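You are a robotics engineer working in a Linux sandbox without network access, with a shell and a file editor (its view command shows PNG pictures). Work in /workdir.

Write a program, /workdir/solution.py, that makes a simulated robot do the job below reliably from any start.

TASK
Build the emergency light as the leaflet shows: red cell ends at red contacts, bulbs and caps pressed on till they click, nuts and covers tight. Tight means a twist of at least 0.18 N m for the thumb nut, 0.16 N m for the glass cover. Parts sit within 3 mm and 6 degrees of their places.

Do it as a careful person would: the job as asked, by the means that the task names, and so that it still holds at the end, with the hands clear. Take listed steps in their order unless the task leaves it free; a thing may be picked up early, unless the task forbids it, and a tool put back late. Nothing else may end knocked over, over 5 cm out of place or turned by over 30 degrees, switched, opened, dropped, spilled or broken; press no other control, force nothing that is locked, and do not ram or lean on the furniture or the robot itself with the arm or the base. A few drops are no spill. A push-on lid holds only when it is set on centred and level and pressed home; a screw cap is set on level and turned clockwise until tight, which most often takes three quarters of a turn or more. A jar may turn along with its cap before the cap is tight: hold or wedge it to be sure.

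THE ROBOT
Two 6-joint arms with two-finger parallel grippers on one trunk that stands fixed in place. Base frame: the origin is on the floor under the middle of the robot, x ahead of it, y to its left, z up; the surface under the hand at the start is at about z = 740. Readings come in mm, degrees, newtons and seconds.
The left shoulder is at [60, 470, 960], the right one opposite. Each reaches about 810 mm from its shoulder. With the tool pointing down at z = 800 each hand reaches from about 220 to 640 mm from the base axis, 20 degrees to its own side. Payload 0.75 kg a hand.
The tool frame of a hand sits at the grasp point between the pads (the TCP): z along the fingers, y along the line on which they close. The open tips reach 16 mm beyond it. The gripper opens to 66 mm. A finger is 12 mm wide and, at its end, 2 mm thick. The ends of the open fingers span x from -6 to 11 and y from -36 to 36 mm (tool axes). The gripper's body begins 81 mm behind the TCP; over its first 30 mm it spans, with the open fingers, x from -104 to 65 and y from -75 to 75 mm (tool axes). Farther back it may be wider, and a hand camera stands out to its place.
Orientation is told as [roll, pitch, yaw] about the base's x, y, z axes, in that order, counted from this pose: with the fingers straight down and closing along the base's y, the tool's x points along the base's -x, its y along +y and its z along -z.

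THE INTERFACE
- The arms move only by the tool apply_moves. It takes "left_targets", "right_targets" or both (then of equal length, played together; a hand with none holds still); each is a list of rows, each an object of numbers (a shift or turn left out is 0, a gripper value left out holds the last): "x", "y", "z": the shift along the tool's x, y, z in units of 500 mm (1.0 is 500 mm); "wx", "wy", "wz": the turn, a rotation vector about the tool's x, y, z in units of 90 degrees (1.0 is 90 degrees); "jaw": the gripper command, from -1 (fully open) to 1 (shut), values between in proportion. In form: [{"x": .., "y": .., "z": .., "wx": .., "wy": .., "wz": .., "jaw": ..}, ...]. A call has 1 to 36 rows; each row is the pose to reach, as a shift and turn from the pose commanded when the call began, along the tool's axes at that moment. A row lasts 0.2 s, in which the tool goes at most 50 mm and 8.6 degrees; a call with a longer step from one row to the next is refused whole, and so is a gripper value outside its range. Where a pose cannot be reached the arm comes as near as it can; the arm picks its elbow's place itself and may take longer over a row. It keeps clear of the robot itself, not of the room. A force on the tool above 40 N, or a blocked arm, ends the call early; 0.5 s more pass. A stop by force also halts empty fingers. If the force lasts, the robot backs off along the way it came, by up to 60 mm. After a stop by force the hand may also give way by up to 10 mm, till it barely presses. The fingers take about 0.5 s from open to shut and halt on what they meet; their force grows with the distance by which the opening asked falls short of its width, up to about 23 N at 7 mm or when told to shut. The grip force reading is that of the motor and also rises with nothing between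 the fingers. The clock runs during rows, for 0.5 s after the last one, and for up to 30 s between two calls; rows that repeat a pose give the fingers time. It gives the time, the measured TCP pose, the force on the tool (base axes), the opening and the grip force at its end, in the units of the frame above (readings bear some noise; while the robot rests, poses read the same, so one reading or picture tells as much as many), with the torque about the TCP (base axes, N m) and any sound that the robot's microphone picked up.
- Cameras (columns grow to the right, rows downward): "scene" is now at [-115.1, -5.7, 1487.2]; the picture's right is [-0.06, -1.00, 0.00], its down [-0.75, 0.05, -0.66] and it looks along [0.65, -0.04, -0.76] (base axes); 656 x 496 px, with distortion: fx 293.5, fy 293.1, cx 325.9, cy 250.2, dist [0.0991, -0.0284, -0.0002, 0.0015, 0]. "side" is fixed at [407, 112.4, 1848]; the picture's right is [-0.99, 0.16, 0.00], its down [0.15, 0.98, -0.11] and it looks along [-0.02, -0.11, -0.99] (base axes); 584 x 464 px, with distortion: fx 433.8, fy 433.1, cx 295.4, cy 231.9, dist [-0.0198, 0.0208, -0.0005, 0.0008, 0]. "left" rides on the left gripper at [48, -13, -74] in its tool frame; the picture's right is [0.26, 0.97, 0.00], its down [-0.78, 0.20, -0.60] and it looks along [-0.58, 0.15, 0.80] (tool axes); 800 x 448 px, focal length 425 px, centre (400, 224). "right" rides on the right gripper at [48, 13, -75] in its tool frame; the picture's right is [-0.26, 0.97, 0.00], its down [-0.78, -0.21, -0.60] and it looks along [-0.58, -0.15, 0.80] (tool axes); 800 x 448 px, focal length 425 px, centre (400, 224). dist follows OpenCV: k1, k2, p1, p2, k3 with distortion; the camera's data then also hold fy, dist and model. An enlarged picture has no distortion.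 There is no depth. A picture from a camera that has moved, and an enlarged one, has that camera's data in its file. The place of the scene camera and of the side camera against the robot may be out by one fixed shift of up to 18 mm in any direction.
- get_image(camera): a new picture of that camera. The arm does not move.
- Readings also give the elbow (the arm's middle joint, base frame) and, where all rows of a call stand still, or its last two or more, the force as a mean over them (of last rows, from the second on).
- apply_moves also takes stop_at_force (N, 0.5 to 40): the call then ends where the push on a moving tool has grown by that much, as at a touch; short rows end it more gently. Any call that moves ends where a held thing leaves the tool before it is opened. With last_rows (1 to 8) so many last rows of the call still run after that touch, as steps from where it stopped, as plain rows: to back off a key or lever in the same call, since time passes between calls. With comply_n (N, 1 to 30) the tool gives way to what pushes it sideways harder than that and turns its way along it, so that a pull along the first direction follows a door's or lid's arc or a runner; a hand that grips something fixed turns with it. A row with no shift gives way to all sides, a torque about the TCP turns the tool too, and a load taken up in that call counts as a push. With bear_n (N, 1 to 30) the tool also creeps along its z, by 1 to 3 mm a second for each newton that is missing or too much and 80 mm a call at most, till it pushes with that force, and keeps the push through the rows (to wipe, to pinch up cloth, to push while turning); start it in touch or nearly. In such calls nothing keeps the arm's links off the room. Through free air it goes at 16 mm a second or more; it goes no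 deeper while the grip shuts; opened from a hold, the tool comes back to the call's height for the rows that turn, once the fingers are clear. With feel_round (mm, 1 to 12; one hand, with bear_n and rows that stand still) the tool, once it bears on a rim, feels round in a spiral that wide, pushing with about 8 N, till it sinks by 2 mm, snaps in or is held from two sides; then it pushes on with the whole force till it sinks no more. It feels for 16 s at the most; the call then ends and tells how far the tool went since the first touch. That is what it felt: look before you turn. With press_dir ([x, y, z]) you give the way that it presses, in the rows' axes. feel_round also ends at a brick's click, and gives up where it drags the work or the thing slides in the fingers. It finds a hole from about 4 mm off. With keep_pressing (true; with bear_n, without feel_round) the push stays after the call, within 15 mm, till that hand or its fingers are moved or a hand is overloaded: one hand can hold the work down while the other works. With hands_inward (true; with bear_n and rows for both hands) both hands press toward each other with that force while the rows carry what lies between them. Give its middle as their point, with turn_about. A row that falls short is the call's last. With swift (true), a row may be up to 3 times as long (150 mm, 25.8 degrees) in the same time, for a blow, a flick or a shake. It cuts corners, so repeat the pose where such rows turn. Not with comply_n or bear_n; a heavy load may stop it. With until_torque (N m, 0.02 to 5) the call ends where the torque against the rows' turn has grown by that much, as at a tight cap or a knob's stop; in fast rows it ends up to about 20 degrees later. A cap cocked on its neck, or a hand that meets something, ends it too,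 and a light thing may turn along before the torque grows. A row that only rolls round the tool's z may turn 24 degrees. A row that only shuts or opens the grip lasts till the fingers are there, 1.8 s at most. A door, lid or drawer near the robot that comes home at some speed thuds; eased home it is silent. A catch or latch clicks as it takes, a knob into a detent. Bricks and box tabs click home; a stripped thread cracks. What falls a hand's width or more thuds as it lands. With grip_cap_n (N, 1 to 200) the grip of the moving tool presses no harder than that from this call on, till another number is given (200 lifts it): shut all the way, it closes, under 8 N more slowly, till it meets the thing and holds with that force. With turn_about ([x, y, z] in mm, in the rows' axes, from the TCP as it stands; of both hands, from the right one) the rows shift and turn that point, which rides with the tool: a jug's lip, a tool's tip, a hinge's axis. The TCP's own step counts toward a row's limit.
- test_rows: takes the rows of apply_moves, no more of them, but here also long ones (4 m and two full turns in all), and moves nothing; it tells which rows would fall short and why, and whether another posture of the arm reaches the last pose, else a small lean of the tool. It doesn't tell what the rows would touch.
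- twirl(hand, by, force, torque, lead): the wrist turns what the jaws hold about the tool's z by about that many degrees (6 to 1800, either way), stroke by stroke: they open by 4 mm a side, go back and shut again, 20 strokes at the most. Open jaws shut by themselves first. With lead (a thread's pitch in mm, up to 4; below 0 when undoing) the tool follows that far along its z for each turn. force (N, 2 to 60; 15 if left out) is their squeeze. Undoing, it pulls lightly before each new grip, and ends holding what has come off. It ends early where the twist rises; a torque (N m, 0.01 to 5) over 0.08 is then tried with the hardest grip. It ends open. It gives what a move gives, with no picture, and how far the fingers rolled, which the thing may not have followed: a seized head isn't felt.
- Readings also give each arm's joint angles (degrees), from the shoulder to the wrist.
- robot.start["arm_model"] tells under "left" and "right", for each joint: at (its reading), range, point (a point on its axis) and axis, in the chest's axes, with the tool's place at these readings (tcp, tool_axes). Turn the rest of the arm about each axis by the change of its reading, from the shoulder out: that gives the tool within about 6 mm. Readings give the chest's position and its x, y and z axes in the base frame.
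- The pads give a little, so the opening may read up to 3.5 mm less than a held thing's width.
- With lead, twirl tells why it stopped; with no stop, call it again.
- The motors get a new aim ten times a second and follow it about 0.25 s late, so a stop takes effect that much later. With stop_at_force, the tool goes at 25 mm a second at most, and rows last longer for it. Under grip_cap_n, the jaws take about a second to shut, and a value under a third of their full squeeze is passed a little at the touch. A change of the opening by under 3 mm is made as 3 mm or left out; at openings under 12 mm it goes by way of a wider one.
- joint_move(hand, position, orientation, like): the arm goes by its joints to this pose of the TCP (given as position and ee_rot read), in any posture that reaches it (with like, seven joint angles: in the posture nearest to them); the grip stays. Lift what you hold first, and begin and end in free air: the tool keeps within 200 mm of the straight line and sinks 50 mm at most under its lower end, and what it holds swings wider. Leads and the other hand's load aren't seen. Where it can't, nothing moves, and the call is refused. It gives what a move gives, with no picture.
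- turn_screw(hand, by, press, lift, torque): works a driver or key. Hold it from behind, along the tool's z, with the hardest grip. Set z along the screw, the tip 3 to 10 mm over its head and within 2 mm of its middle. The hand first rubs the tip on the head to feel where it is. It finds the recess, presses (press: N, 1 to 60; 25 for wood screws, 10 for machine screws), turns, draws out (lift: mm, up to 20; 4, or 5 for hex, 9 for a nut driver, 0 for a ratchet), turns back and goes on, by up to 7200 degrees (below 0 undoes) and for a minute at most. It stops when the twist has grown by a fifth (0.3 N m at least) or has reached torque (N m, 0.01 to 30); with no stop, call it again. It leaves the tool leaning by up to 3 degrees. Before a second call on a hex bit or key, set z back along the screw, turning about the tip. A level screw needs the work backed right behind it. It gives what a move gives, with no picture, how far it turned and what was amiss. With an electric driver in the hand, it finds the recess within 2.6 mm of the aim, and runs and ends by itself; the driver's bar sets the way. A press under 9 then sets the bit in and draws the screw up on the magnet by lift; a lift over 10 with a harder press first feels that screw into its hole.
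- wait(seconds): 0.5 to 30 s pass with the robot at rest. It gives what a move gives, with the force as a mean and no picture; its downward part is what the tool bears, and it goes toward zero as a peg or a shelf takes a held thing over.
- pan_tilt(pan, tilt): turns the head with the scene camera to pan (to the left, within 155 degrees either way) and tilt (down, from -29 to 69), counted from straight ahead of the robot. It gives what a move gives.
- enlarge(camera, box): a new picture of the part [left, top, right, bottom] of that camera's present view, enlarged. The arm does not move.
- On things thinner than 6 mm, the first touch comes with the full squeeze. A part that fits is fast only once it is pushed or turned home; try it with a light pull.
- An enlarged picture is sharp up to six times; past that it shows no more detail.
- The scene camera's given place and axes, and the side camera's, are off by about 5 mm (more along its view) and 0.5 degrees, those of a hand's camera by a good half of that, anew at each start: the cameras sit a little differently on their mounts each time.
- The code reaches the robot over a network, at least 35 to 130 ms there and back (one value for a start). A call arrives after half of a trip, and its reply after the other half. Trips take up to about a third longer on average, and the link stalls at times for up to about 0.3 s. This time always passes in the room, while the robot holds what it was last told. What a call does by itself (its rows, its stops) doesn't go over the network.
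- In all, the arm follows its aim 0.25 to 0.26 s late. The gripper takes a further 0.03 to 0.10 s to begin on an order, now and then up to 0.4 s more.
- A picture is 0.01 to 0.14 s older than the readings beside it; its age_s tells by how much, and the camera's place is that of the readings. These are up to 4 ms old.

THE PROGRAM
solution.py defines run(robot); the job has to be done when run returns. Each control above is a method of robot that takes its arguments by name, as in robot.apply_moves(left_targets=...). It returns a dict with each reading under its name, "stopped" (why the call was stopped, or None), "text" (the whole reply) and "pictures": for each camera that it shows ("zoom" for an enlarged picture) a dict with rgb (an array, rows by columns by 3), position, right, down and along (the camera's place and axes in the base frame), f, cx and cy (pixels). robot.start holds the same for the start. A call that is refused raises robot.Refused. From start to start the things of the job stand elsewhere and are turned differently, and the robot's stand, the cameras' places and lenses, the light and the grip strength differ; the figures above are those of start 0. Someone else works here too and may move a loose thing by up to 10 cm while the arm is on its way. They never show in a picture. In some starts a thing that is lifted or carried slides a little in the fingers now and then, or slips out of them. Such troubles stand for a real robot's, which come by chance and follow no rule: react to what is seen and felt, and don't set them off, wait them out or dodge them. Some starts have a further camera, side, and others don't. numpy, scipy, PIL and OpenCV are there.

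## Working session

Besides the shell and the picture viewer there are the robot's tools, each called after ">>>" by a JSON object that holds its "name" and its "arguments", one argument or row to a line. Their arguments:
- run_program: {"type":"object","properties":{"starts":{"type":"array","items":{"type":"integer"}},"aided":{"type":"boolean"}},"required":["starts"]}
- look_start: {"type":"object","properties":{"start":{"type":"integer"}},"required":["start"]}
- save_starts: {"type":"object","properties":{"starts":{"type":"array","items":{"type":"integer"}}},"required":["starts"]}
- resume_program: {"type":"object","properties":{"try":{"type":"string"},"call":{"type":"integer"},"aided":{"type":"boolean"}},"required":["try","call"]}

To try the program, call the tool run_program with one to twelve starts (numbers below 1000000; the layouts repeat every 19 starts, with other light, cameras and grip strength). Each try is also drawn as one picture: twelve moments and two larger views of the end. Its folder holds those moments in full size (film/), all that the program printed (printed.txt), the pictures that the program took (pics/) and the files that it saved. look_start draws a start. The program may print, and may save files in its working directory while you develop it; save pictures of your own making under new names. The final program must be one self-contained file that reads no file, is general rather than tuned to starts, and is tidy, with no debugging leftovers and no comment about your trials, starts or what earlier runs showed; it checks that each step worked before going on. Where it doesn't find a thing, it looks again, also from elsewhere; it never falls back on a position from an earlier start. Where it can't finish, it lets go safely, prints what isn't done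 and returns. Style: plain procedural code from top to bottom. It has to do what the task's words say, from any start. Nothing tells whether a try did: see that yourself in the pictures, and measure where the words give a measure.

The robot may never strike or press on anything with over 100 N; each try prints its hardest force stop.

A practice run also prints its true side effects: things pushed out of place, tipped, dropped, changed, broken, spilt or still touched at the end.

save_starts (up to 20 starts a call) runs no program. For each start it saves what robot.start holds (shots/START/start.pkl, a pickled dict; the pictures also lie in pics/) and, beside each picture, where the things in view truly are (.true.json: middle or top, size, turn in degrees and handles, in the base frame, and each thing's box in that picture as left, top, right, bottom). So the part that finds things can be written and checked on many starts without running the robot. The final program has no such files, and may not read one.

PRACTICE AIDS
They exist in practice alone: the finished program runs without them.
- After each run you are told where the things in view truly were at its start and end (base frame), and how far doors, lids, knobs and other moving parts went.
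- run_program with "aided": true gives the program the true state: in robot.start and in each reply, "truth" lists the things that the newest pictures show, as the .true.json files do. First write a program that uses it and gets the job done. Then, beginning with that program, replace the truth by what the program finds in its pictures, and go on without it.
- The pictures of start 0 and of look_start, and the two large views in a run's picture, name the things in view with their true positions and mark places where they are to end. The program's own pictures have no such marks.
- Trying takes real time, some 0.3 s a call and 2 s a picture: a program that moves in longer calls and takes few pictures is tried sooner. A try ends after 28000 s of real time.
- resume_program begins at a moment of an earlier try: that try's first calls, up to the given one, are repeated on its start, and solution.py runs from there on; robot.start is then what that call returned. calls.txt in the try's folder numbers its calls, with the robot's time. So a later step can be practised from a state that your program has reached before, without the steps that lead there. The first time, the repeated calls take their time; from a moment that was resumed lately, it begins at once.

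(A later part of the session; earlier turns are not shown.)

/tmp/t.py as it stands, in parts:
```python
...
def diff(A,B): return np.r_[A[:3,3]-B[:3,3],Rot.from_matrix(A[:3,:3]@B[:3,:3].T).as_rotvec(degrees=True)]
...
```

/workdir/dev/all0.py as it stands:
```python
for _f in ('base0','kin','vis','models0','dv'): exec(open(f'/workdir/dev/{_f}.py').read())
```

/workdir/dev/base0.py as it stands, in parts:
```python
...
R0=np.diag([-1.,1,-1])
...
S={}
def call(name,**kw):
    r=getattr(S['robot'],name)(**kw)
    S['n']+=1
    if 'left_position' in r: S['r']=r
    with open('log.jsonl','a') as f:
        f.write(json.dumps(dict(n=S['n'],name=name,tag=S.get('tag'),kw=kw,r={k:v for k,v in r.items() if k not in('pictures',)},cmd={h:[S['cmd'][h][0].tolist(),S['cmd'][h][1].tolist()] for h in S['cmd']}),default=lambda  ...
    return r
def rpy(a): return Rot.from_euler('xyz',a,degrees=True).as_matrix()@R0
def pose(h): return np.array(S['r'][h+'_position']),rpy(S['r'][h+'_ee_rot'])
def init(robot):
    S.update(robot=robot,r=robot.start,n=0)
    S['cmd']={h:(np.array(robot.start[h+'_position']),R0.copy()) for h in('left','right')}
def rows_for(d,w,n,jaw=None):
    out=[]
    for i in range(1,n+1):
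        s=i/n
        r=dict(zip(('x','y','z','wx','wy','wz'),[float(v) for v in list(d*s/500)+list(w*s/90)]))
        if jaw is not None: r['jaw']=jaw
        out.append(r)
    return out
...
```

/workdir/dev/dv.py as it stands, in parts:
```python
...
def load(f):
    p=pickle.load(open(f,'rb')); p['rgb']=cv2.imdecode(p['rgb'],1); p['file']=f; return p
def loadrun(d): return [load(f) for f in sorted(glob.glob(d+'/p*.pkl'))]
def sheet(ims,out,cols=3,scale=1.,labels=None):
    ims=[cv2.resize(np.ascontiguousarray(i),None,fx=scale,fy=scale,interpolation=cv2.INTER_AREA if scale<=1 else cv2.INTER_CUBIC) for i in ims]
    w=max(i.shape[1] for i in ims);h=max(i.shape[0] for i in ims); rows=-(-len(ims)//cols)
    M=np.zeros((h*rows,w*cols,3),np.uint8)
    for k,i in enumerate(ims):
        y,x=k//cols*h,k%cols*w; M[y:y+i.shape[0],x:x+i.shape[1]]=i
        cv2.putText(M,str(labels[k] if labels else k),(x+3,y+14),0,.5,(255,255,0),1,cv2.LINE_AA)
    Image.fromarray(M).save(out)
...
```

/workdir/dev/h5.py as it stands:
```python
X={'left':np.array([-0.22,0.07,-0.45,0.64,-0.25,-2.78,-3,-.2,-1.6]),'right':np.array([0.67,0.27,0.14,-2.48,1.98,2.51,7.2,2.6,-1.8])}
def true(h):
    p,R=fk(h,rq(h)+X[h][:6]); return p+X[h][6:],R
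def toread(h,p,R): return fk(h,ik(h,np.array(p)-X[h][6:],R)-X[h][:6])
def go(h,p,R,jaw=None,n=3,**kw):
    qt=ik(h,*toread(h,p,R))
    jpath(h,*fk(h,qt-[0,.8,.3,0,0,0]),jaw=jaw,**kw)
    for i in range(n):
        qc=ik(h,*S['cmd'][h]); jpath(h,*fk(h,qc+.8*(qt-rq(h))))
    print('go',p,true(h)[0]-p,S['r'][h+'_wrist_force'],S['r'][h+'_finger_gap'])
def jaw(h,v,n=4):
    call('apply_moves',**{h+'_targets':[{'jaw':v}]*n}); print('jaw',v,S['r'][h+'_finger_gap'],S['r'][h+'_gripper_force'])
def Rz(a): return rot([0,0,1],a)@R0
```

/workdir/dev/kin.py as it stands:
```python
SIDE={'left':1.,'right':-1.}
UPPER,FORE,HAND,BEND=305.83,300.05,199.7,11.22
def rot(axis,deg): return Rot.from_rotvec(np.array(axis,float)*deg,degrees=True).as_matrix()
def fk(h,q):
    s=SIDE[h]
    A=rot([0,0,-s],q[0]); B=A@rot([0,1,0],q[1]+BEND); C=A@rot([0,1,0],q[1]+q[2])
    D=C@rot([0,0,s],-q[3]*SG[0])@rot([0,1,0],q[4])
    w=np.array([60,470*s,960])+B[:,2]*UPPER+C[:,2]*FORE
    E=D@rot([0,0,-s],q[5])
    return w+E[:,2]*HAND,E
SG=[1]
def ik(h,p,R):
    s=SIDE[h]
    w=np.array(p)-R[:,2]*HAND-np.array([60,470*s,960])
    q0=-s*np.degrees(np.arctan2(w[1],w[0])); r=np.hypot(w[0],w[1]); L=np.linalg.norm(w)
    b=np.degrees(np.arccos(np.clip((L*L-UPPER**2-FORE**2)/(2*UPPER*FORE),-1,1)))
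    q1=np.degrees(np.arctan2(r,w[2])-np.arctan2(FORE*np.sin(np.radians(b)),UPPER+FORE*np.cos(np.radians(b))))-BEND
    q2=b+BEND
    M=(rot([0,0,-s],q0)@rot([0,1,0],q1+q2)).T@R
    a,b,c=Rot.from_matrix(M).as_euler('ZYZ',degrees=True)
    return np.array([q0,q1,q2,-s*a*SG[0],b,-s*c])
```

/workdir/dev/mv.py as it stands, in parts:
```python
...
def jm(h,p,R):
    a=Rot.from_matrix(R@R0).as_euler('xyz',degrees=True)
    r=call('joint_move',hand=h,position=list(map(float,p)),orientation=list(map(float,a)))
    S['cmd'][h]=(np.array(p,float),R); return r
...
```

>>> {"name": "run_program", "arguments": {
  "starts": [5,24]
}}

```text
start 5: the program ran to its end; ended at 167 s after 136 calls; force stops 0; side effects: em case is still touched; picture: runs/012_start5/film.png
truly, at the start (base frame, mm): emergency light housing middle [416.0, 4.0, 770.0], turned -90.0 degrees; battery cell middle [576.0, 342.0, 749.0], turned 63.0 degrees; battery cell middle [463.0, 289.0, 754.0], turned 9.0 degrees; battery cell middle [470.0, 248.0, 754.0], turned 9.0 degrees; battery cell middle [539.0, 232.0, 749.0], turned -73.0 degrees; charger module middle [324.0, 207.0, 754.0], turned 161.0 degrees; mains terminal middle [386.0, 259.0, 749.0], turned -8.0 degrees; surge module middle [249.0, 299.0, 752.0], turned -29.0 degrees; front plate middle [234.0, -50.0, 765.0], turned -97.0 degrees; spot reflector middle [265.0, -336.0, 757.0], turned 53.0 degrees; spot reflector middle [493.0, -322.0, 757.0], turned -40.0 degrees; thumb nut middle [324.0, 276.0, 752.0], turned -89.0 degrees; spot bulb middle [357.0, -222.0, 753.0], turned 70.0 degrees; glass cover middle [569.0, -231.0, 760.0], turned -31.0 degrees; thumb nut middle [344.0, 355.0, 752.0], turned -160.0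 degrees; spot bulb middle [338.0, -297.0, 753.0], turned 144.0 degrees
truly, at the end (base frame, mm): emergency light housing middle [345.0, -202.0, 773.0], turned -91.0 degrees; battery cell middle [576.0, 342.0, 749.0], turned 63.0 degrees; battery cell middle [463.0, 289.0, 754.0], turned 9.0 degrees; battery cell middle [470.0, 248.0, 754.0], turned 9.0 degrees; battery cell middle [539.0, 232.0, 749.0], turned -73.0 degrees; charger module middle [324.0, 207.0, 754.0], turned 161.0 degrees; mains terminal middle [386.0, 259.0, 749.0], turned -8.0 degrees; surge module middle [249.0, 299.0, 752.0], turned -29.0 degrees; front plate middle [230.0, -50.0, 765.0], turned -99.0 degrees; spot reflector middle [252.0, -342.0, 757.0], turned 66.0 degrees; spot reflector middle [493.0, -322.0, 757.0], turned -40.0 degrees; thumb nut middle [324.0, 276.0, 752.0], turned -89.0 degrees; spot bulb middle [364.0, -332.0, 753.0], turned 112.0 degrees; glass cover middle [569.0, -231.0, 760.0], turned -31.0 degrees; thumb nut middle [344.0, 355.0, 752.0], turned -160.0 degrees; spot bulb middle [266.0, -309.0, 753.0], turned 120.0 degrees

start 24: the program ran to its end; ended at 161 s after 136 calls; force stops 0; side effects: none; picture: runs/012_start24/film.png
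truly, at the start (base frame, mm): emergency light housing middle [416.0, 4.0, 770.0], turned -90.0 degrees; battery cell middle [576.0, 342.0, 749.0], turned 63.0 degrees; battery cell middle [463.0, 289.0, 754.0], turned 9.0 degrees; battery cell middle [470.0, 248.0, 754.0], turned 9.0 degrees; battery cell middle [539.0, 232.0, 749.0], turned -73.0 degrees; charger module middle [324.0, 207.0, 754.0], turned 161.0 degrees; mains terminal middle [386.0, 259.0, 749.0], turned -8.0 degrees; surge module middle [248.0, 299.0, 752.0], turned -29.0 degrees; front plate middle [234.0, -50.0, 765.0], turned -97.0 degrees; spot reflector middle [265.0, -336.0, 757.0], turned 53.0 degrees; spot reflector middle [493.0, -322.0, 757.0], turned -40.0 degrees; thumb nut middle [324.0, 276.0, 752.0], turned -89.0 degrees; spot bulb middle [357.0, -222.0, 753.0], turned 70.0 degrees; glass cover middle [569.0, -231.0, 760.0], turned -31.0 degrees; thumb nut middle [344.0, 355.0, 752.0], turned -160.0 degrees; spot bulb middle [338.0, -297.0, 753.0], turned 144.0 degrees
truly, at the end (base frame, mm): emergency light housing middle [378.0, -175.0, 770.0], turned -78.0 degrees; battery cell middle [576.0, 342.0, 749.0], turned 63.0 degrees; battery cell middle [463.0, 289.0, 754.0], turned 9.0 degrees; battery cell middle [470.0, 248.0, 754.0], turned 9.0 degrees; battery cell middle [539.0, 232.0, 749.0], turned -73.0 degrees; charger module middle [324.0, 207.0, 754.0], turned 161.0 degrees; mains terminal middle [386.0, 259.0, 749.0], turned -8.0 degrees; surge module middle [248.0, 299.0, 752.0], turned -29.0 degrees; front plate middle [234.0, -50.0, 765.0], turned -97.0 degrees; spot reflector middle [263.0, -404.0, 757.0], turned 55.0 degrees; spot reflector middle [493.0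, -322.0, 757.0], turned -40.0 degrees; thumb nut middle [324.0, 276.0, 752.0], turned -89.0 degrees; spot bulb middle [370.0, -310.0, 753.0], turned 66.0 degrees; glass cover middle [569.0, -231.0, 760.0], turned -31.0 degrees; thumb nut middle [344.0, 355.0, 752.0], turned -160.0 degrees; spot bulb middle [335.0, -313.0, 753.0], turned 123.0 degrees
```

```bash
cd /workdir; ls -la --time-style=full-iso runs/012_start5/ runs/013*/ | grep -E 'out.npy|solution|printed|:$'; python -c "
import numpy as np
np.set_printoptions(precision=2,suppress=True,linewidth=200)
a=np.load('runs/012_start5/out.npy'); n=len(a)//2
for i in range(1,n): print('%5.1f %5.2f'%(a[i,0],a[i,1]-a[i-1,1]),'dread',a[i,7:]-a[i-1,7:],'off',a[i,7:]-a[i,1:7])
"
```

```text
runs/012_start5/:
-rw-r--r--  1 agent agent   14064 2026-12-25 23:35:27.254605426 +0000 out.npy
-rw-r--r--  1 agent agent       0 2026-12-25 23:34:28.979905979 +0000 printed.txt
-rw-r--r--  1 agent agent    5827 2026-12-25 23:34:28.702115296 +0000 solution.py
  6.8  0.15 dread [ 0.    0.45 -0.65  0.05  0.51  0.09] off [-0.13  0.03  1.54  0.05 -0.77  0.01]
  7.7  0.15 dread [ 0.01  0.4  -0.43  0.19  0.61 -0.05] off [-0.27  0.28  0.96  0.1  -0.31 -0.18]
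  8.5  0.15 dread [ 0.31  0.16 -0.1  -0.03  0.08  0.31] off [-0.11  0.28  0.71 -0.09 -0.39 -0.02]
  9.4  0.15 dread [ 0.02  0.26 -0.09  0.24  0.27  0.05] off [-0.25  0.39  0.48  0.01 -0.26 -0.12]
 10.3  0.15 dread [ 0.14  0.23 -0.1   0.16  0.37  0.1 ] off [-0.26  0.47  0.22  0.01 -0.05 -0.18]
 11.1  0.15 dread [ 0.08  0.05  0.15  0.19 -0.07  0.03] off [-0.32  0.36  0.22  0.06 -0.27 -0.3 ]
 11.9  0.15 dread [0.24 0.08 0.16 0.03 0.2  0.22] off [-0.24  0.3   0.23 -0.07 -0.21 -0.22]
 12.8  0.15 dread [ 0.24  0.19 -0.01 -0.02  0.18  0.24] off [-0.14  0.33  0.07 -0.24 -0.19 -0.13]
 13.7  0.15 dread [0.04 0.19 0.17 0.35 0.26 0.04] off [-0.25  0.37  0.09 -0.03 -0.08 -0.24]
 14.7  0.15 dread [ 0.34  0.12  0.13 -0.    0.1   0.33] off [-0.06  0.34  0.07 -0.19 -0.13 -0.07]
 15.7  0.15 dread [0.04 0.26 0.28 0.39 0.51 0.12] off [-0.17  0.45  0.21  0.05  0.23 -0.1 ]
 16.6  0.15 dread [ 0.27 -0.    0.61 -0.04 -0.34  0.35] off [-0.05  0.3   0.66 -0.14 -0.26  0.1 ]
 17.4 -0.15 dread [ 0.01  0.06 -0.4  -0.    0.34  0.02] off [0.11 0.51 0.42 0.01 0.22 0.27]
 18.3 -0.15 dread [-0.03  0.09 -0.41 -0.17  0.07 -0.07] off [ 0.24  0.74  0.16 -0.    0.44  0.35]
 19.1 -0.15 dread [-0.24 -0.09  0.05 -0.11 -0.14 -0.11] off [0.15 0.81 0.36 0.03 0.45 0.39]
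 20.0 -0.15 dread [-0.1   0.05 -0.11 -0.27 -0.14 -0.23] off [ 0.2   1.01  0.4  -0.09  0.46  0.32]
 20.8 -0.15 dread [-0.2  -0.01 -0.19  0.03 -0.73 -0.28] off [ 0.15  1.14  0.35  0.09 -0.12  0.19]
 21.8 -0.15 dread [-0.29 -0.01 -0.02  0.02  0.12 -0.39] off [ 0.01  1.28  0.49  0.26  0.15 -0.06]
 22.6 -0.15 dread [-0.01 -0.02 -0.15 -0.29 -0.13 -0.03] off [0.15 1.41 0.48 0.12 0.17 0.06]
 23.5 -0.15 dread [-0.13 -0.05 -0.26 -0.29  0.01 -0.04] off [ 0.17  1.51  0.37 -0.03  0.33  0.17]
 24.4 -0.15 dread [-0.27 -0.02 -0.01  0.07 -0.23 -0.28] off [0.05 1.64 0.51 0.19 0.24 0.03]
 25.2 -0.15 dread [ 0.03  0.05 -0.13 -0.38 -0.18  0.03] off [ 0.23  1.84  0.53 -0.04  0.21  0.22]
 26.1 -0.15 dread [-0.19 -0.08  0.06 -0.02 -0.64 -0.17] off [ 0.19  1.91  0.74  0.09 -0.28  0.19]
 26.9 -0.15 dread [-0.19 -0.   -0.12 -0.15  0.08 -0.14] off [ 0.15  2.05  0.77  0.09 -0.05  0.2 ]
 27.8 -0.15 dread [-0.09 -0.13  0.04 -0.1  -0.09 -0.06] off [0.21 2.08 0.96 0.14 0.   0.29]
 28.6 -0.15 dread [-0.05  0.04 -0.32 -0.34 -0.13 -0.06] off [ 0.31  2.27  0.8  -0.05  0.03  0.38]
 29.5 -0.15 dread [-0.35 -0.1  -0.48  0.07  0.08 -0.46] off [0.11 2.32 0.46 0.18 0.26 0.07]
 30.4 -0.15 dread [-0.16 -0.16  0.08 -0.01 -0.14 -0.16] off [0.1  2.31 0.69 0.32 0.28 0.06]
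 31.2  0.15 dread [ 0.03 -0.3   0.47 -0.09 -0.58  0.06] off [-0.02  1.86  1.01  0.08 -0.45 -0.02]
 32.3  0.15 dread [ 0.19  0.08 -0.16 -0.13  0.26  0.22] off [ 0.01  1.8   0.7  -0.21 -0.35  0.05]
 33.2  0.15 dread [ 0.01 -0.11  0.02  0.1   0.27  0.08] off [-0.13  1.53  0.58 -0.26 -0.23 -0.03]
 34.0  0.15 dread [ 0.09  0.02 -0.01  0.51  0.08 -0.04] off [-0.19  1.4   0.41  0.1  -0.3  -0.22]
 34.9  0.15 dread [0.07 0.03 0.1  0.1  0.28 0.04] off [-0.26  1.28  0.36  0.05 -0.17 -0.33]
 35.8  0.15 dread [ 0.23 -0.05  0.15  0.1   0.08  0.2 ] off [-0.18  1.07  0.36  0.   -0.24 -0.28]
 36.6  0.15 dread [0.04 0.08 0.57 0.15 0.07 0.09] off [-0.29  1.    0.78  0.01 -0.32 -0.34]
 37.5  0.15 dread [ 0.22 -0.08  0.13  0.1  -0.1   0.1 ] off [-0.22  0.78  0.76 -0.04 -0.57 -0.39]
 38.3  0.15 dread [ 0.27  0.11 -0.06  0.03  0.39  0.36] off [-0.1   0.74  0.55 -0.16 -0.32 -0.18]
 39.1  0.15 dread [ 0.07 -0.01  0.09  0.15  0.41  0.02] off [-0.18  0.57  0.49 -0.16 -0.06 -0.31]
 40.0  0.15 dread [ 0.23 -0.01  0.04  0.25  0.18  0.16] off [-0.1   0.42  0.38 -0.06 -0.03 -0.3 ]
 40.8  0.15 dread [ 0.15  0.04  0.58  0.2  -0.14  0.49] off [-0.1   0.3   0.81 -0.01 -0.32  0.03]
 41.7  0.15 dread [0.07 0.29 0.04 0.22 0.25 0.1 ] off [-0.17  0.44  0.7   0.06 -0.22 -0.02]
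 42.5  0.15 dread [ 0.36  0.04  0.08 -0.01  0.01  0.36] off [ 0.04  0.33  0.62 -0.1  -0.36  0.19]
 43.7  0.00 dread [-0.02  0.07 -0.07  0.05  0.09 -0.03] off [ 0.02  0.39  0.56 -0.05 -0.27  0.16]
 45.4  0.00 dread [ 0.02 -0.03  0.15  0.   -0.11  0.01] off [ 0.04  0.36  0.7  -0.05 -0.39  0.17]
 48.0  0.00 dread [-0.02  0.05  0.01  0.05  0.03 -0.03] off [ 0.02  0.41  0.71 -0.   -0.36  0.14]
 52.7  0.00 dread [ 0.03  0.05  0.09 -0.09 -0.09  0.05] off [ 0.05  0.46  0.8  -0.09 -0.45  0.19]
 61.3  0.00 dread [ 0.01 -0.02  0.18  0.05 -0.08 -0.01] off [ 0.06  0.44  0.98 -0.04 -0.52  0.18]
 62.6 -1.50 dread [-1.52 -0.14 -1.65 -1.33 -0.52 -1.61] off [0.04 1.81 0.83 0.13 0.45 0.08]
 63.8 -0.30 dread [-0.2   0.01 -0.28 -0.48 -0.39 -0.16] off [ 0.14  2.12  0.84 -0.05  0.36  0.21]
 65.0 -0.30 dread [-0.21 -0.3  -0.66 -0.02 -0.39 -0.19] off [0.23 2.12 0.49 0.23 0.27 0.32]
 66.3  0.80 dread [0.6  0.09 1.06 0.49 0.42 0.35] off [ 0.03  1.41  0.74 -0.07 -0.11 -0.12]
 67.6  0.30 dread [ 0.23  0.02 -0.07  0.16  0.55  0.28] off [-0.04  1.12  0.37 -0.21  0.14 -0.14]
 68.8  0.30 dread [0.18 0.03 0.24 0.55 0.03 0.53] off [-0.16  0.85  0.31  0.04 -0.14  0.09]
 70.1  0.05 dread [ 0.02 -0.06  0.37  0.01 -0.08  0.01] off [-0.19  0.74  0.63  0.   -0.27  0.05]
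 71.3  0.05 dread [ 0.03 -0.01  0.05  0.04  0.05 -0.08] off [-0.2   0.68  0.63 -0.   -0.27 -0.08]
 72.5  0.05 dread [0.09 0.04 0.13 0.01 0.05 0.08] off [-0.17  0.67  0.7  -0.04 -0.27 -0.05]
 73.8 -0.70 dread [-0.35 -0.11 -0.87 -0.76 -0.13 -0.53] off [ 0.19  1.26  0.54 -0.1   0.31  0.12]
 75.1 -0.10 dread [-0.12 -0.01 -0.06 -0.01 -0.38 -0.11] off [ 0.17  1.36  0.58 -0.02  0.03  0.11]
 76.4 -0.10 dread [-0.12  0.01 -0.5   0.04  0.14 -0.12] off [0.15 1.46 0.17 0.12 0.27 0.09]
 77.6 -0.10 dread [-0.04 -0.04  0.   -0.14 -0.   -0.  ] off [0.21 1.52 0.28 0.08 0.36 0.19]
 78.8 -0.10 dread [-0.22  0.07 -0.12 -0.06 -0.26 -0.2 ] off [0.09 1.69 0.26 0.12 0.2  0.09]
 80.5  3.00 dread [3.02 1.47 3.44 2.74 2.41 2.65] off [ 0.11  0.16  0.69 -0.14 -0.39 -0.26]
 82.0 -3.00 dread [-3.17 -1.13 -2.65 -2.73 -2.65 -2.62] off [-0.06  2.03  1.05  0.13 -0.04  0.12]
 83.2  1.00 dread [1.17 0.13 0.91 0.64 0.47 0.76] off [ 0.11  1.17  0.96 -0.23 -0.57 -0.12]
 84.5  1.00 dread [0.83 0.01 0.87 0.98 1.03 1.12] off [-0.06  0.18  0.83 -0.24 -0.54  0.  ]
 85.7  1.00 dread [1.05 0.85 0.83 1.04 1.24 0.65] off [-0.01  0.03  0.66 -0.21 -0.3  -0.35]ls: cannot access 'runs/013*/': No such file or directory
```

```bash
cd /workdir && ls -la --time-style=full-iso runs/012_start24/ | grep -E 'out.npy|solution'; cat > dev/t2.py <<'E'
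exec(open('dev/all0.py').read())
for f in ('runs/012_start5/out.npy','runs/012_start24/out.npy'):
    a=np.load(f); n=len(a)//2
    L=[json.loads(l) for l in open(f.replace('out.npy','log.jsonl'))][2:]
    for i in (range(0,14) if '5/' in f else range(0,30)):
        pc,Rc=fk('right',a[i,1:7]); p,R=fk('right',a[i,7:])
        print('%5.1f'%a[i,0],pc,p-pc,Rot.from_matrix(R@Rc.T).as_rotvec(degrees=True),np.array(L[i]['r']['right_joint angles'])[[0,1,3,4,5,6]]-a[i,1:7],a[i,7:]-a[i,1:7],L[i]['r']['right_wrist_force'])
print(L[3]['r']['text'])
E
python dev/t2.py
```

```text
-rw-r--r--  1 agent agent   14064 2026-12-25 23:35:15.170181316 +0000 out.npy
-rw-r--r--  1 agent agent    5827 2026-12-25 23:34:28.897070824 +0000 solution.py
  6.0 [440. -60. 830.] [-5.2 -4.6 -9.1] [-0.59  0.74 -0.1 ] [ 0.03 -0.19  2.28  0.2  -1.09  0.03] [ 0.02 -0.28  2.34  0.15 -1.13  0.07] [-11.1, -13.6, 0.1]
  6.8 [437.48 -59.83 827.78] [-2.58 -4.37 -7.98] [-0.55  0.58 -0.16] [-0.12  0.06  1.43  0.05 -0.64 -0.02] [-0.13  0.03  1.54  0.05 -0.77  0.01] [-12.5, -14.4, 1.3]
  7.7 [434.95 -59.68 825.58] [-1.25 -4.72 -7.48] [-0.62  0.7  -0.11] [-0.27  0.31  0.78  0.1  -0.19 -0.17] [-0.27  0.28  0.96  0.1  -0.31 -0.18] [-12.8, -13.9, 1.1]
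  8.5 [432.41 -59.55 823.4 ] [-0.91 -3.05 -6.3 ] [-0.51  0.35 -0.07] [-0.12  0.36  0.63 -0.05 -0.24 -0.02] [-0.11  0.28  0.71 -0.09 -0.39 -0.02] [-8.6, -10.1, 2.0]
  9.4 [429.87 -59.43 821.22] [ 0.13 -3.37 -6.12] [-0.44  0.41 -0.13] [-0.27  0.41  0.48  0.   -0.19 -0.17] [-0.25  0.39  0.48  0.01 -0.26 -0.12] [-6.4, -8.0, 2.0]
 10.3 [427.33 -59.33 819.07] [ 0.37 -3.17 -5.57] [-0.46  0.44 -0.08] [-0.32  0.46  0.33  0.05 -0.14 -0.32] [-0.26  0.47  0.22  0.01 -0.05 -0.18] [-5.7, -8.7, 2.0]
 11.1 [424.78 -59.25 816.93] [ 1.42 -2.75 -4.63] [-0.19  0.26 -0.05] [-0.27  0.41  0.08  0.1  -0.19 -0.37] [-0.32  0.36  0.22  0.06 -0.27 -0.3 ] [0.7, 0.8, 2.8]
 11.9 [422.23 -59.18 814.8 ] [ 1.07 -2.52 -4.  ] [-0.27  0.17  0.  ] [-0.22  0.36  0.13 -0.05 -0.14 -0.32] [-0.24  0.3   0.23 -0.07 -0.21 -0.22] [0.7, 0.8, 2.9]
 12.8 [419.67 -59.13 812.69] [ 1.23 -1.87 -3.59] [-0.31 -0.02  0.06] [-0.17  0.31  0.08 -0.2  -0.19 -0.17] [-0.14  0.33  0.07 -0.24 -0.19 -0.13] [-1.5, -2.9, 3.3]
 13.7 [417.11 -59.1  810.59] [ 1.09 -2.5  -3.99] [-0.29  0.24  0.  ] [-0.22  0.46 -0.07 -0.05  0.06 -0.32] [-0.25  0.37  0.09 -0.03 -0.08 -0.24] [-1.8, -1.6, 2.6]
 14.7 [414.55 -59.08 808.51] [ 0.35 -1.42 -3.61] [-0.33  0.05  0.06] [-0.07  0.31  0.08 -0.2   0.01 -0.17] [-0.06  0.34  0.07 -0.19 -0.13 -0.07] [0.7, 0.2, 2.1]
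 15.7 [411.98 -59.08 806.44] [-0.98 -3.22 -5.14] [-0.63  0.63 -0.08] [-0.12  0.46  0.13  0.05  0.36 -0.12] [-0.17  0.45  0.21  0.05  0.23 -0.1 ] [-3.9, -5.6, 2.9]
 16.6 [409.41 -59.09 804.39] [-1.51 -3.11 -5.99] [-0.62  0.35 -0.11] [-0.07  0.41  0.48 -0.1  -0.09  0.03] [-0.05  0.3   0.66 -0.14 -0.26  0.1 ] [3.1, 4.4, 2.4]
 17.4 [411.98 -59.08 806.44] [-3.68 -2.52 -6.64] [-0.88  0.75 -0.16] [0.08 0.56 0.43 0.05 0.26 0.18] [0.11 0.51 0.42 0.01 0.22 0.27] [-11.9, -13.3, 1.4]
  6.0 [440. -60. 830.] [-4.4 -4.  -8.1] [-0.62  0.84 -0.1 ] [ 0.03 -0.09  1.78  0.2  -0.69  0.03] [-0.02 -0.02  1.66  0.2  -0.61  0.03] [-12.4, -12.8, 0.8]
  6.8 [437.48 -59.83 827.78] [-1.38 -3.27 -6.88] [-0.42  0.52 -0.16] [-0.12  0.26  0.93  0.05 -0.44 -0.12] [-0.16  0.24  0.91  0.1  -0.48 -0.03] [-7.4, -8.1, 1.8]
  7.6 [434.95 -59.68 825.58] [-0.05 -3.62 -6.08] [-0.33  0.49 -0.12] [-0.27  0.21  0.78  0.1  -0.39 -0.27] [-0.3   0.27  0.7   0.14 -0.4  -0.22] [-5.8, -6.8, 3.2]
  8.4 [432.41 -59.55 823.4 ] [-1.21 -4.55 -7.4 ] [-0.86  0.75 -0.06] [-0.22  0.46  0.53 -0.05  0.16 -0.12] [-0.21  0.52  0.49 -0.03  0.14 -0.14] [-13.2, -14.1, 1.1]
  9.3 [429.87 -59.43 821.22] [-0.57 -3.87 -7.32] [-0.63  0.35 -0.02] [-0.17  0.41  0.68 -0.2  -0.29 -0.17] [-0.17  0.35  0.79 -0.17 -0.45 -0.1 ] [3.7, 4.7, 2.5]
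 10.1 [427.33 -59.33 819.07] [-0.33 -3.67 -5.87] [-0.65  0.38  0.03] [-0.22  0.36  0.53 -0.15 -0.14 -0.22] [-0.17  0.36  0.49 -0.17 -0.12 -0.15] [-6.4, -7.7, 2.1]
 11.0 [424.78 -59.25 816.93] [ 0.82 -3.65 -5.23] [-0.44  0.38  0.06] [-0.27  0.41  0.38 -0.1  -0.09 -0.37] [-0.31  0.38  0.32 -0.03 -0.11 -0.36] [1.0, 1.3, 2.2]
 11.8 [422.23 -59.18 814.8 ] [-0.13 -2.92 -5.3 ] [-0.43  0.32  0.11] [-0.22  0.26  0.53 -0.05 -0.24 -0.32] [-0.17  0.33  0.45 -0.06 -0.23 -0.27] [2.3, 2.3, 3.6]
 12.6 [419.67 -59.13 812.69] [-1.57 -2.37 -5.49] [-0.48  0.45  0.16] [-0.07  0.41  0.38  0.   -0.09 -0.27] [-0.04  0.32  0.51  0.01 -0.17 -0.21] [-6.9, -8.7, 2.9]
 13.4 [417.11 -59.1  810.59] [-0.31 -2.1  -4.99] [-0.33  0.33  0.1 ] [-0.12  0.46  0.23  0.05 -0.14 -0.32] [-0.13  0.37  0.29  0.02 -0.2  -0.24] [-6.1, -5.7, 2.6]
 14.2 [414.55 -59.08 808.51] [-0.05 -2.62 -5.21] [-0.43  0.34  0.16] [-0.17  0.41  0.18 -0.1   0.01 -0.37] [-0.16  0.42  0.26 -0.06 -0.13 -0.31] [-3.0, -3.0, 2.6]
 15.0 [411.98 -59.08 806.44] [-0.38 -2.02 -4.24] [-0.46  0.16  0.22] [-0.02  0.36  0.13 -0.25 -0.04 -0.22] [-0.03  0.31  0.26 -0.21 -0.12 -0.19] [-3.1, -4.8, 3.1]
 15.8 [409.41 -59.09 804.39] [-0.51 -2.81 -5.19] [-0.47  0.2   0.18] [-0.07  0.31  0.48 -0.2  -0.19 -0.27] [-0.09  0.26  0.57 -0.18 -0.34 -0.22] [-2.7, -4.3, 3.0]
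 16.6 [411.98 -59.08 806.44] [-3.68 -3.22 -8.34] [-0.95  0.94  0.05] [ 0.08  0.66  0.53  0.15  0.26 -0.12] [ 0.04  0.68  0.43  0.08  0.22 -0.03] [-4.9, -6.0, 2.4]
 17.5 [414.55 -59.08 808.51] [-4.15 -1.32 -7.81] [-0.94  0.9   0.09] [ 0.23  0.81 -0.12  0.1   0.51  0.03] [ 0.21  0.88 -0.08  0.06  0.49  0.12] [-5.7, -4.9, 1.7]
 18.3 [417.11 -59.1  810.59] [-5.21 -1.7  -9.79] [-1.1   1.01  0.15] [0.28 1.06 0.03 0.15 0.46 0.08] [0.28 0.96 0.17 0.05 0.36 0.13] [2.3, 4.5, 1.6]
 19.1 [419.67 -59.13 812.69] [ -5.47  -2.17 -11.99] [-1.15  1.16  0.19] [0.23 1.21 0.18 0.1  0.41 0.03] [0.24 1.13 0.28 0.11 0.22 0.02] [5.0, 5.1, -0.3]
 19.9 [422.23 -59.18 814.8 ] [ -6.33  -2.92 -15.  ] [-1.4   1.25  0.16] [ 0.28  1.26  0.53  0.05  0.06 -0.02] [0.29 1.29 0.57 0.02 0.01 0.13] [0.2, 0.8, -1.3]
 20.9 [424.78 -59.25 816.93] [ -4.78  -3.05 -13.53] [-1.38  1.21  0.1 ] [ 0.13  1.41 -0.02  0.    0.51  0.03] [ 0.16  1.35  0.15 -0.01  0.34  0.07] [4.4, 4.6, -0.2]
 21.7 [427.33 -59.33 819.07] [ -6.03  -2.67 -14.77] [-1.56  1.43  0.06] [0.28 1.56 0.03 0.05 0.56 0.18] [0.27 1.55 0.02 0.03 0.55 0.21] [-7.4, -7.7, -2.0]
 22.5 [429.87 -59.43 821.22] [ -5.47  -4.47 -17.52] [-1.51  1.62  0.  ] [ 0.03  1.71  0.38  0.2   0.21 -0.07] [ 0.04  1.59  0.48  0.19  0.14 -0.02] [0.1, -0.7, -3.3]
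 23.3 [432.41 -59.55 823.4 ] [ -5.91  -4.15 -18.1 ] [-1.56  1.78  0.06] [ 0.08  1.76  0.23  0.35  0.46 -0.12] [ 0.07  1.72  0.33  0.28  0.3  -0.07] [-3.8, -4.1, -3.1]
 24.1 [434.95 -59.68 825.58] [ -6.35  -4.12 -20.48] [-1.75  1.78  0.02] [0.13 1.91 0.38 0.2  0.21 0.03] [0.15 1.95 0.35 0.14 0.19 0.09] [10.0, 11.5, -3.5]
 24.9 [437.48 -59.83 827.78] [ -7.18  -5.47 -22.48] [-2.11  1.93 -0.02] [0.18 2.06 0.53 0.05 0.36 0.08] [0.16 2.02 0.61 0.   0.22 0.18] [4.8, 5.3, -5.0]
 25.8 [440. -60. 830.] [ -8.4  -5.7 -24.3] [-2.21  2.28 -0.07] [0.23 2.11 0.68 0.2  0.31 0.13] [0.17 2.16 0.69 0.19 0.32 0.19] [2.2, 2.7, -5.4]
 26.6 [442.52 -60.18 832.23] [ -7.62  -6.12 -25.43] [-2.37  2.19 -0.01] [ 0.18  2.26  0.63 -0.05  0.36  0.18] [ 0.15  2.33  0.58 -0.    0.32  0.16] [5.1, 4.8, -6.5]
 27.4 [445.03 -60.39 834.48] [ -6.73  -5.91 -24.98] [-2.14  2.24 -0.06] [0.03 2.31 0.48 0.2  0.31 0.03] [0.03 2.33 0.46 0.17 0.3  0.05] [7.6, 9.7, -5.7]
 28.2 [447.54 -60.6  836.74] [ -7.34  -5.1  -25.34] [-2.26  2.05 -0.01] [ 0.18  2.26  0.63 -0.05  0.16  0.18] [ 0.21  2.33  0.51 -0.05  0.21  0.23] [10.7, 11.9, -5.1]
 29.0 [450.04 -60.84 839.01] [ -7.94  -5.96 -26.81] [-2.32  2.31  0.05] [0.13 2.31 0.78 0.1  0.21 0.03] [0.14 2.34 0.77 0.09 0.17 0.07] [5.1, 5.2, -6.9]
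 29.8 [447.54 -60.6  836.74] [ -5.14  -5.8  -23.14] [-1.81  1.68  0.08] [-0.02  1.96  0.73 -0.05 -0.24 -0.12] [-0.02  1.89  0.93 -0.02 -0.35 -0.1 ] [3.2, 2.8, -6.1]
time: 8.4
left_position: [327.5, 618.0, 843.5]
left_ee_rot: [-0.6, 1.1, 0.1]
left_wrist_force: [7.2, 4.1, -3.6]
left_torque: [-0.19, 0.15, 0.09]
left_finger_gap: 66.1
left_gripper_force: 0.1
left_joint angles: [-29.0, 6.7, 0.0, 127.2, 0.0, 47.5, -28.9]
left_elbow: [141.9, 514.9, 1251.0]
right_position: [431.2, -64.1, 816.0]
right_ee_rot: [-0.8, 2.4, 19.8]
right_wrist_force: [-13.2, -14.1, 1.1]
right_torque: [0.28, -0.24, 0.01]
right_finger_gap: 66.1
right_gripper_force: 0.0
right_joint angles: [47.4, 51.2, 0.0, 55.4, 0.4, 75.9, 27.5]
right_elbow: [243.0, -270.0, 1101.0]
right joints allow a turn about the tool's z of: [140.0, -200.0]
chest position: [-0.1, -0.2, 960.0]
chest axes: [[1.0, 0.0, 0.0], [0.0, 1.0, 0.0], [0.0, 0.0, 1.0]]
head pan, tilt: [-5.7, 55.6]
```

```bash
cd /workdir && cat > dev/e7.py <<'E'
def run(robot):
    init(robot)
    jm('left',[330,620,950],R0); jm('right',[400,-150,900],R0)
    h='right'
    def seq(name,d,n,rows=1,hold=0,**kw):
        P=[pose(h)[0]]
        for i in range(n):
            p,R=S['cmd'][h]; dd=R.T@np.array(d,float)
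            r=rows_for(dd,np.zeros(3),rows); r+=[r[-1]]*hold
            S['cmd'][h]=(p+d,R); call('apply_moves',right_targets=r,**kw); P.append(pose(h)[0])
        print(name,d,'t',S['r']['time']); print(np.diff(P,axis=0).T.round(1))
    seq('pre',[15,15,-10],1,4)
    seq('zero',[0,0,0],8)
    seq('zero4',[0,0,0],8,4)
    seq('x.5',[.5,0,0],14)
    seq('y.5',[0,.5,0],14)
    seq('z.5',[0,0,-.5],14)
    seq('x.5 hold',[.5,0,0],10,1,4)
    seq('x.5 slow',[.5,0,0],10,5)
    seq('z2',[0,0,-2],10)
    seq('z2 force',[0,0,-2],10,1,0,stop_at_force=30)
    seq('x-1',[-1,0,0],14)
    seq('x.1',[-.1,0,0],14)
    seq('z+2',[0,0,2],14)
E
cat dev/base0.py dev/kin.py dev/mv.py dev/h5.py dev/e7.py > solution.py
```

```text
(no output)
```

>>> {"name": "run_program", "arguments": {
  "starts": [5]
}}

```text
start 5: the program ran to its end; ended at 146 s after 143 calls; force stops 0; side effects: none; picture: runs/013_start5/film.png
truly, at the start (base frame, mm): emergency light housing middle [416.0, 4.0, 770.0], turned -90.0 degrees; battery cell middle [576.0, 342.0, 749.0], turned 63.0 degrees; battery cell middle [463.0, 289.0, 754.0], turned 9.0 degrees; battery cell middle [470.0, 248.0, 754.0], turned 9.0 degrees; battery cell middle [539.0, 232.0, 749.0], turned -73.0 degrees; charger module middle [324.0, 207.0, 754.0], turned 161.0 degrees; mains terminal middle [386.0, 259.0, 749.0], turned -8.0 degrees; surge module middle [249.0, 299.0, 752.0], turned -29.0 degrees; front plate middle [234.0, -50.0, 765.0], turned -97.0 degrees; spot reflector middle [265.0, -336.0, 757.0], turned 53.0 degrees; spot reflector middle [493.0, -322.0, 757.0], turned -40.0 degrees; thumb nut middle [324.0, 276.0, 752.0], turned -89.0 degrees; spot bulb middle [357.0, -222.0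, 753.0], turned 70.0 degrees; glass cover middle [569.0, -231.0, 760.0], turned -31.0 degrees; thumb nut middle [344.0, 355.0, 752.0], turned -160.0 degrees; spot bulb middle [338.0, -297.0, 753.0], turned 144.0 degrees
truly, at the end (base frame, mm): emergency light housing middle [416.0, 4.0, 770.0], turned -90.0 degrees; battery cell middle [576.0, 342.0, 749.0], turned 63.0 degrees; battery cell middle [463.0, 289.0, 754.0], turned 9.0 degrees; battery cell middle [470.0, 248.0, 754.0], turned 9.0 degrees; battery cell middle [539.0, 232.0, 749.0], turned -73.0 degrees; charger module middle [324.0, 207.0, 754.0], turned 161.0 degrees; mains terminal middle [386.0, 259.0, 749.0], turned -8.0 degrees; surge module middle [249.0, 299.0, 752.0], turned -29.0 degrees; front plate middle [234.0, -50.0, 765.0], turned -97.0 degrees; spot reflector middle [265.0, -336.0, 757.0], turned 53.0 degrees; spot reflector middle [493.0, -322.0, 757.0], turned -40.0 degrees; thumb nut middle [324.0, 276.0, 752.0], turned -89.0 degrees; spot bulb middle [357.0, -222.0, 753.0], turned 70.0 degrees; glass cover middle [569.0, -231.0, 760.0], turned -31.0 degrees; thumb nut middle [344.0, 355.0, 752.0], turned -160.0 degrees; spot bulb middle [338.0, -297.0, 753.0], turned 144.0 degrees
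 0] t 12.1
[[ 0.1  0.   0.1  0.   0.   0.   0.   0. ]
 [ 0.2  0.1  0.   0.1  0.1  0.   0.1  0. ]
 [ 0.1  0.   0.   0.   0.   0.  -0.3  0. ]]
zero4 [0, 0, 0] t 23.7
[[ 0.   0.   0.1  0.   0.   0.   0.   0.1]
 [ 0.1  0.1  0.   0.1  0.1  0.   0.1  0. ]
 [ 0.  -0.1  0.   0.   0.  -0.1  0.   0. ]]
x.5 [0.5, 0, 0] t 35.6
[[ 0.   0.   0.1  0.7  0.1  0.   0.1  1.1  0.5  0.2  1.1  0.1  0.1  1. ]
 [ 0.   0.   0.   0.7  0.   0.1 -0.1  0.1  0.5  0.  -0.4  0.1  0.   0.1]
 [-0.1 -0.2 -0.2  0.6  0.1  0.  -0.5  0.8  0.4 -0.5 -0.3  0.   0.   0.1]]
y.5 [0, 0.5, 0] t 47.5
[[ 0.1  0.1  0.1  0.1  0.7  0.   0.4  0.  -0.4  0.3  0.4  0.   0.  -0.2]
 [ 0.1  0.   0.2  0.   0.8  0.1  0.3  0.1  0.7  0.5  1.3  0.2  0.1  0.7]
 [ 0.   0.1  0.2  0.1 -0.7  0.   0.2  0.1 -0.2  0.2  0.2  0.   0.  -0.1]]
z.5 [0, 0, -0.5] t 59.5
[[ 0.   0.   0.   0.   0.2 -0.1  0.1  0.2  0.3  0.2  0.   0.   0.5 -0.1]
 [ 0.1  0.2  0.1  0.1 -0.1  0.2  0.   0.3  0.2  0.1  0.   0.1  0.4  0. ]
 [ 0.  -0.9  0.  -0.5 -0.1 -0.5 -0.1 -0.3 -0.3 -0.5 -0.1 -0.7 -0.1 -0.2]]
x.5 hold [0.5, 0, 0] t 76.2
[[-0.2 -0.1  0.1  0.1 -0.1  0.5  0.2  1.3  0.2  0.2]
 [ 0.1  0.  -0.2  0.  -0.1  0.6  0.   0.1  0.   0.2]
 [-0.5 -0.4 -0.7 -0.2 -0.7 -0.8  0.   0.3  0.   0.1]]
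x.5 slow [0.5, 0, 0] t 92.7
[[ 0.4  0.1  0.5  0.4  1.5  0.1  1.1  0.2  0.5  0.2]
 [ 0.2  0.1 -0.5  0.3  0.1  0.1 -0.1  0.1 -0.5 -0.1]
 [ 0.2  0.  -0.2  0.1  0.1  0.   0.1  0.1  0.  -0.8]]
z2 [0, 0, -2] t 101.2
[[-0.1  0.5  0.8  0.1 -0.8  0.5  0.   0.8  0.3  0. ]
 [ 0.1  0.3  0.7  0.  -0.5  0.4  0.  -0.2  0.   0.1]
 [-0.7 -0.8 -0.8 -2.2 -2.7 -0.5 -2.7 -2.1 -1.4 -1.7]]
z2 force [0, 0, -2] t 109.7
[[ 0.3  0.1 -0.5 -0.1  0.3  0.3 -0.4 -0.1 -0.2 -0.1]
 [ 0.2  0.1 -0.5  0.2  0.2  0.  -0.3 -0.3  0.1 -0.1]
 [-2.8 -1.2 -2.5 -1.4 -2.3 -1.4 -2.7 -1.6 -2.  -2.8]]
x-1 [-1, 0, 0] t 121.7
[[-0.4 -1.  -0.1 -1.8 -0.6 -1.8 -1.5 -1.7 -0.3 -1.7 -0.8 -1.2 -1.2 -0.3]
 [-0.6 -0.7 -0.1 -0.3 -0.5 -0.9 -0.5  1.  -0.5  0.4 -1.1  1.  -0.6 -0.2]
 [-1.  -1.8 -0.2 -1.4 -1.2 -2.1 -1.5 -0.5 -0.8 -0.8 -1.3  0.  -1.5 -0.2]]
x.1 [-0.1, 0, 0] t 134.0
[[-1.4  0.   0.   0.1 -0.1 -0.1  0.   0.1  0.  -0.2  0.  -0.2  0.   0. ]
 [-0.7  0.1 -0.1  0.2 -0.1  0.   0.   0.3  0.   0.2  0.1 -0.1  0.1  0. ]
 [ 0.   0.1  0.1  0.2 -0.2  0.1  0.2  0.   0.1  0.2  0.1  0.5  0.1  0.2]]
z+2 [0, 0, 2] t 146.1
[[-0.1 -0.3  0.2 -1.   0.  -0.3 -0.2 -0.3  0.4  0.   0.1 -0.2  0.2  0.1]
 [ 0.  -0.5  0.2 -0.9 -0.3 -0.1  0.5 -0.7  0.5  0.1 -0.1  0.2  0.2  0.3]
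 [ 0.1  0.4  2.3  0.6  1.8  1.5  1.6  3.   1.8  2.1  2.   1.9  2.2  1.4]]
```

```bash
cd /workdir && cat > dev/t3.py <<'E'
exec(open('dev/all0.py').read())
def loads(h,q):
    a=np.radians(q[1]+BEND); b=np.radians(q[1]+q[2]); z=fk(h,q)[1][:,2]; rad=rot([0,0,-SIDE[h]],q[0])[:,0]
    return np.array([np.sin(a),np.sin(b),z@rad])
D=[]
for run in ('005_start0','006_start5','007_start5','013_start5','012_start24'):
    L=[json.loads(l) for l in open(f'runs/{run}/log.jsonl')]
    for h in('left','right'):
        prev=None
        for l in L:
            r=l['r']
            if h+'_position' not in r: continue
            q=ik(h,r[h+'_position'],rpy(r[h+'_ee_rot']))
            if l['name']=='apply_moves' and h+'_targets' in l['kw'] and prev is not None and r[h+'_position'][2]>805 and not r['stopped'] and 'reach' not in r['text']:
                qc=ik(h,l['cmd'][h][0],np.array(l['cmd'][h][1]))
                if abs(q-qc).max()<4: D.append((run,h,q-qc,q-prev,loads(h,q),len(l['kw'][h+'_targets'])))
            prev=q
print(len(D))
for key in [None]+sorted({d[:2] for d in D}):
  print(key)
  for j in range(6):
    s=''
    for sg in(1,-1):
        d=[x for x in D if (key is None or x[:2]==key) and x[3][j]*sg>.25]
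        if len(d)<5: continue
        y=np.array([x[2][j] for x in d]); A=np.array([np.r_[1,x[4]] for x in d])
        if key is None:
            c=np.linalg.lstsq(A,y,rcond=None)[0]; s+=f' | {sg:+d} n={len(d)} mean {y.mean():.2f} sd {y.std():.2f} fit {c} res {np.std(y-A@c):.2f}'
        else: s+=f' | {sg:+d} n={len(d)} mean {y.mean():.2f} sd {y.std():.2f}'
    if s and (key is None or j in (0,1,2)): print(' ',j,s)
E
python dev/t3.py
```

```text
519
None
  0  | +1 n=43 mean -0.08 sd 0.15 fit [-0.99  0.11  0.94  0.19] res 0.13 | -1 n=44 mean 0.09 sd 0.15 fit [ 0.02 -0.08  0.12  0.18] res 0.14
  1  | +1 n=76 mean 0.30 sd 0.27 fit [-0.18  0.49  0.21  0.16] res 0.24 | -1 n=86 mean 1.68 sd 0.47 fit [0.18 1.36 0.99 0.45] res 0.26
  2  | +1 n=100 mean 0.09 sd 0.31 fit [-0.67  0.34  0.67  0.23] res 0.28 | -1 n=106 mean 0.81 sd 0.32 fit [ 0.43 -0.4   0.72  0.27] res 0.31
  3  | +1 n=57 mean -0.21 sd 0.27 fit [-0.48  0.22  0.17  0.2 ] res 0.26 | -1 n=67 mean 0.13 sd 0.34 fit [ 0.54  0.11 -0.51  0.88] res 0.30
  4  | +1 n=104 mean -0.22 sd 0.22 fit [-0.06  0.15 -0.3  -0.18] res 0.22 | -1 n=107 mean 0.11 sd 0.21 fit [ 0.13 -0.13  0.06 -0.02] res 0.21
  5  | +1 n=71 mean -0.27 sd 0.33 fit [-0.47 -0.05  0.22 -0.62] res 0.30 | -1 n=76 mean 0.14 sd 0.28 fit [-0.39 -0.43  0.92 -0.11] res 0.26
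('005_start0', 'left')
  2  | +1 n=9 mean 0.17 sd 0.34 | -1 n=8 mean 0.77 sd 0.16
('006_start5', 'left')
  0  | +1 n=16 mean -0.13 sd 0.17 | -1 n=21 mean 0.13 sd 0.18
  1  | +1 n=37 mean 0.24 sd 0.23 | -1 n=40 mean 1.53 sd 0.41
  2  | +1 n=41 mean -0.01 sd 0.26 | -1 n=37 mean 0.85 sd 0.27
('006_start5', 'right')
  0  | +1 n=13 mean -0.05 sd 0.10 | -1 n=13 mean 0.08 sd 0.08
  1  | +1 n=24 mean 0.39 sd 0.34 | -1 n=27 mean 1.77 sd 0.43
  2  | +1 n=26 mean 0.05 sd 0.31 | -1 n=25 mean 0.73 sd 0.37
('007_start5', 'left')
('007_start5', 'right')
  1  | +1 n=6 mean 0.32 sd 0.20 | -1 n=10 mean 2.04 sd 0.47
  2  | -1 n=14 mean 0.96 sd 0.26
('012_start24', 'right')
  0  | +1 n=6 mean -0.08 sd 0.08
  2  | +1 n=9 mean 0.54 sd 0.21 | -1 n=10 mean 0.71 sd 0.40
('013_start5', 'right')
  2  | +1 n=10 mean 0.17 sd 0.12 | -1 n=9 mean 0.78 sd 0.16
```

```bash
cd /workdir && cat > dev/t4.py <<'E'
exec(open('dev/all0.py').read())
P=loadrun('runs/006_start5')
print([(i,p['tag']) for i,p in enumerate(P) if i%4==1])
ix=list(range(29,53,2))+list(range(73,117,2))
ims=[]
for i in ix:
    p=P[i]; ims.append(p['rgb'][0:260,270:530])
sheet(ims,'v/a.png',7,1.0,ix)
E
python dev/t4.py
```

```text
[(1, 'scene'), (5, 'housing'), (9, 'housing'), (13, 'housing'), (17, 'plate'), (21, 'plate'), (25, 'plate'), (29, 'reflector'), (33, 'reflector'), (37, 'bulb'), (41, 'bulb'), (45, 'cover'), (49, 'cover'), (53, 'housing'), (57, 'housing'), (61, 'housing'), (65, 'housing'), (69, 'plate'), (73, 'nut'), (77, 'nut'), (81, 'terminal'), (85, 'terminal'), (89, 'charger'), (93, 'charger'), (97, 'surge'), (101, 'cell'), (105, 'cell'), (109, 'rack'), (113, 'rack')]
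```

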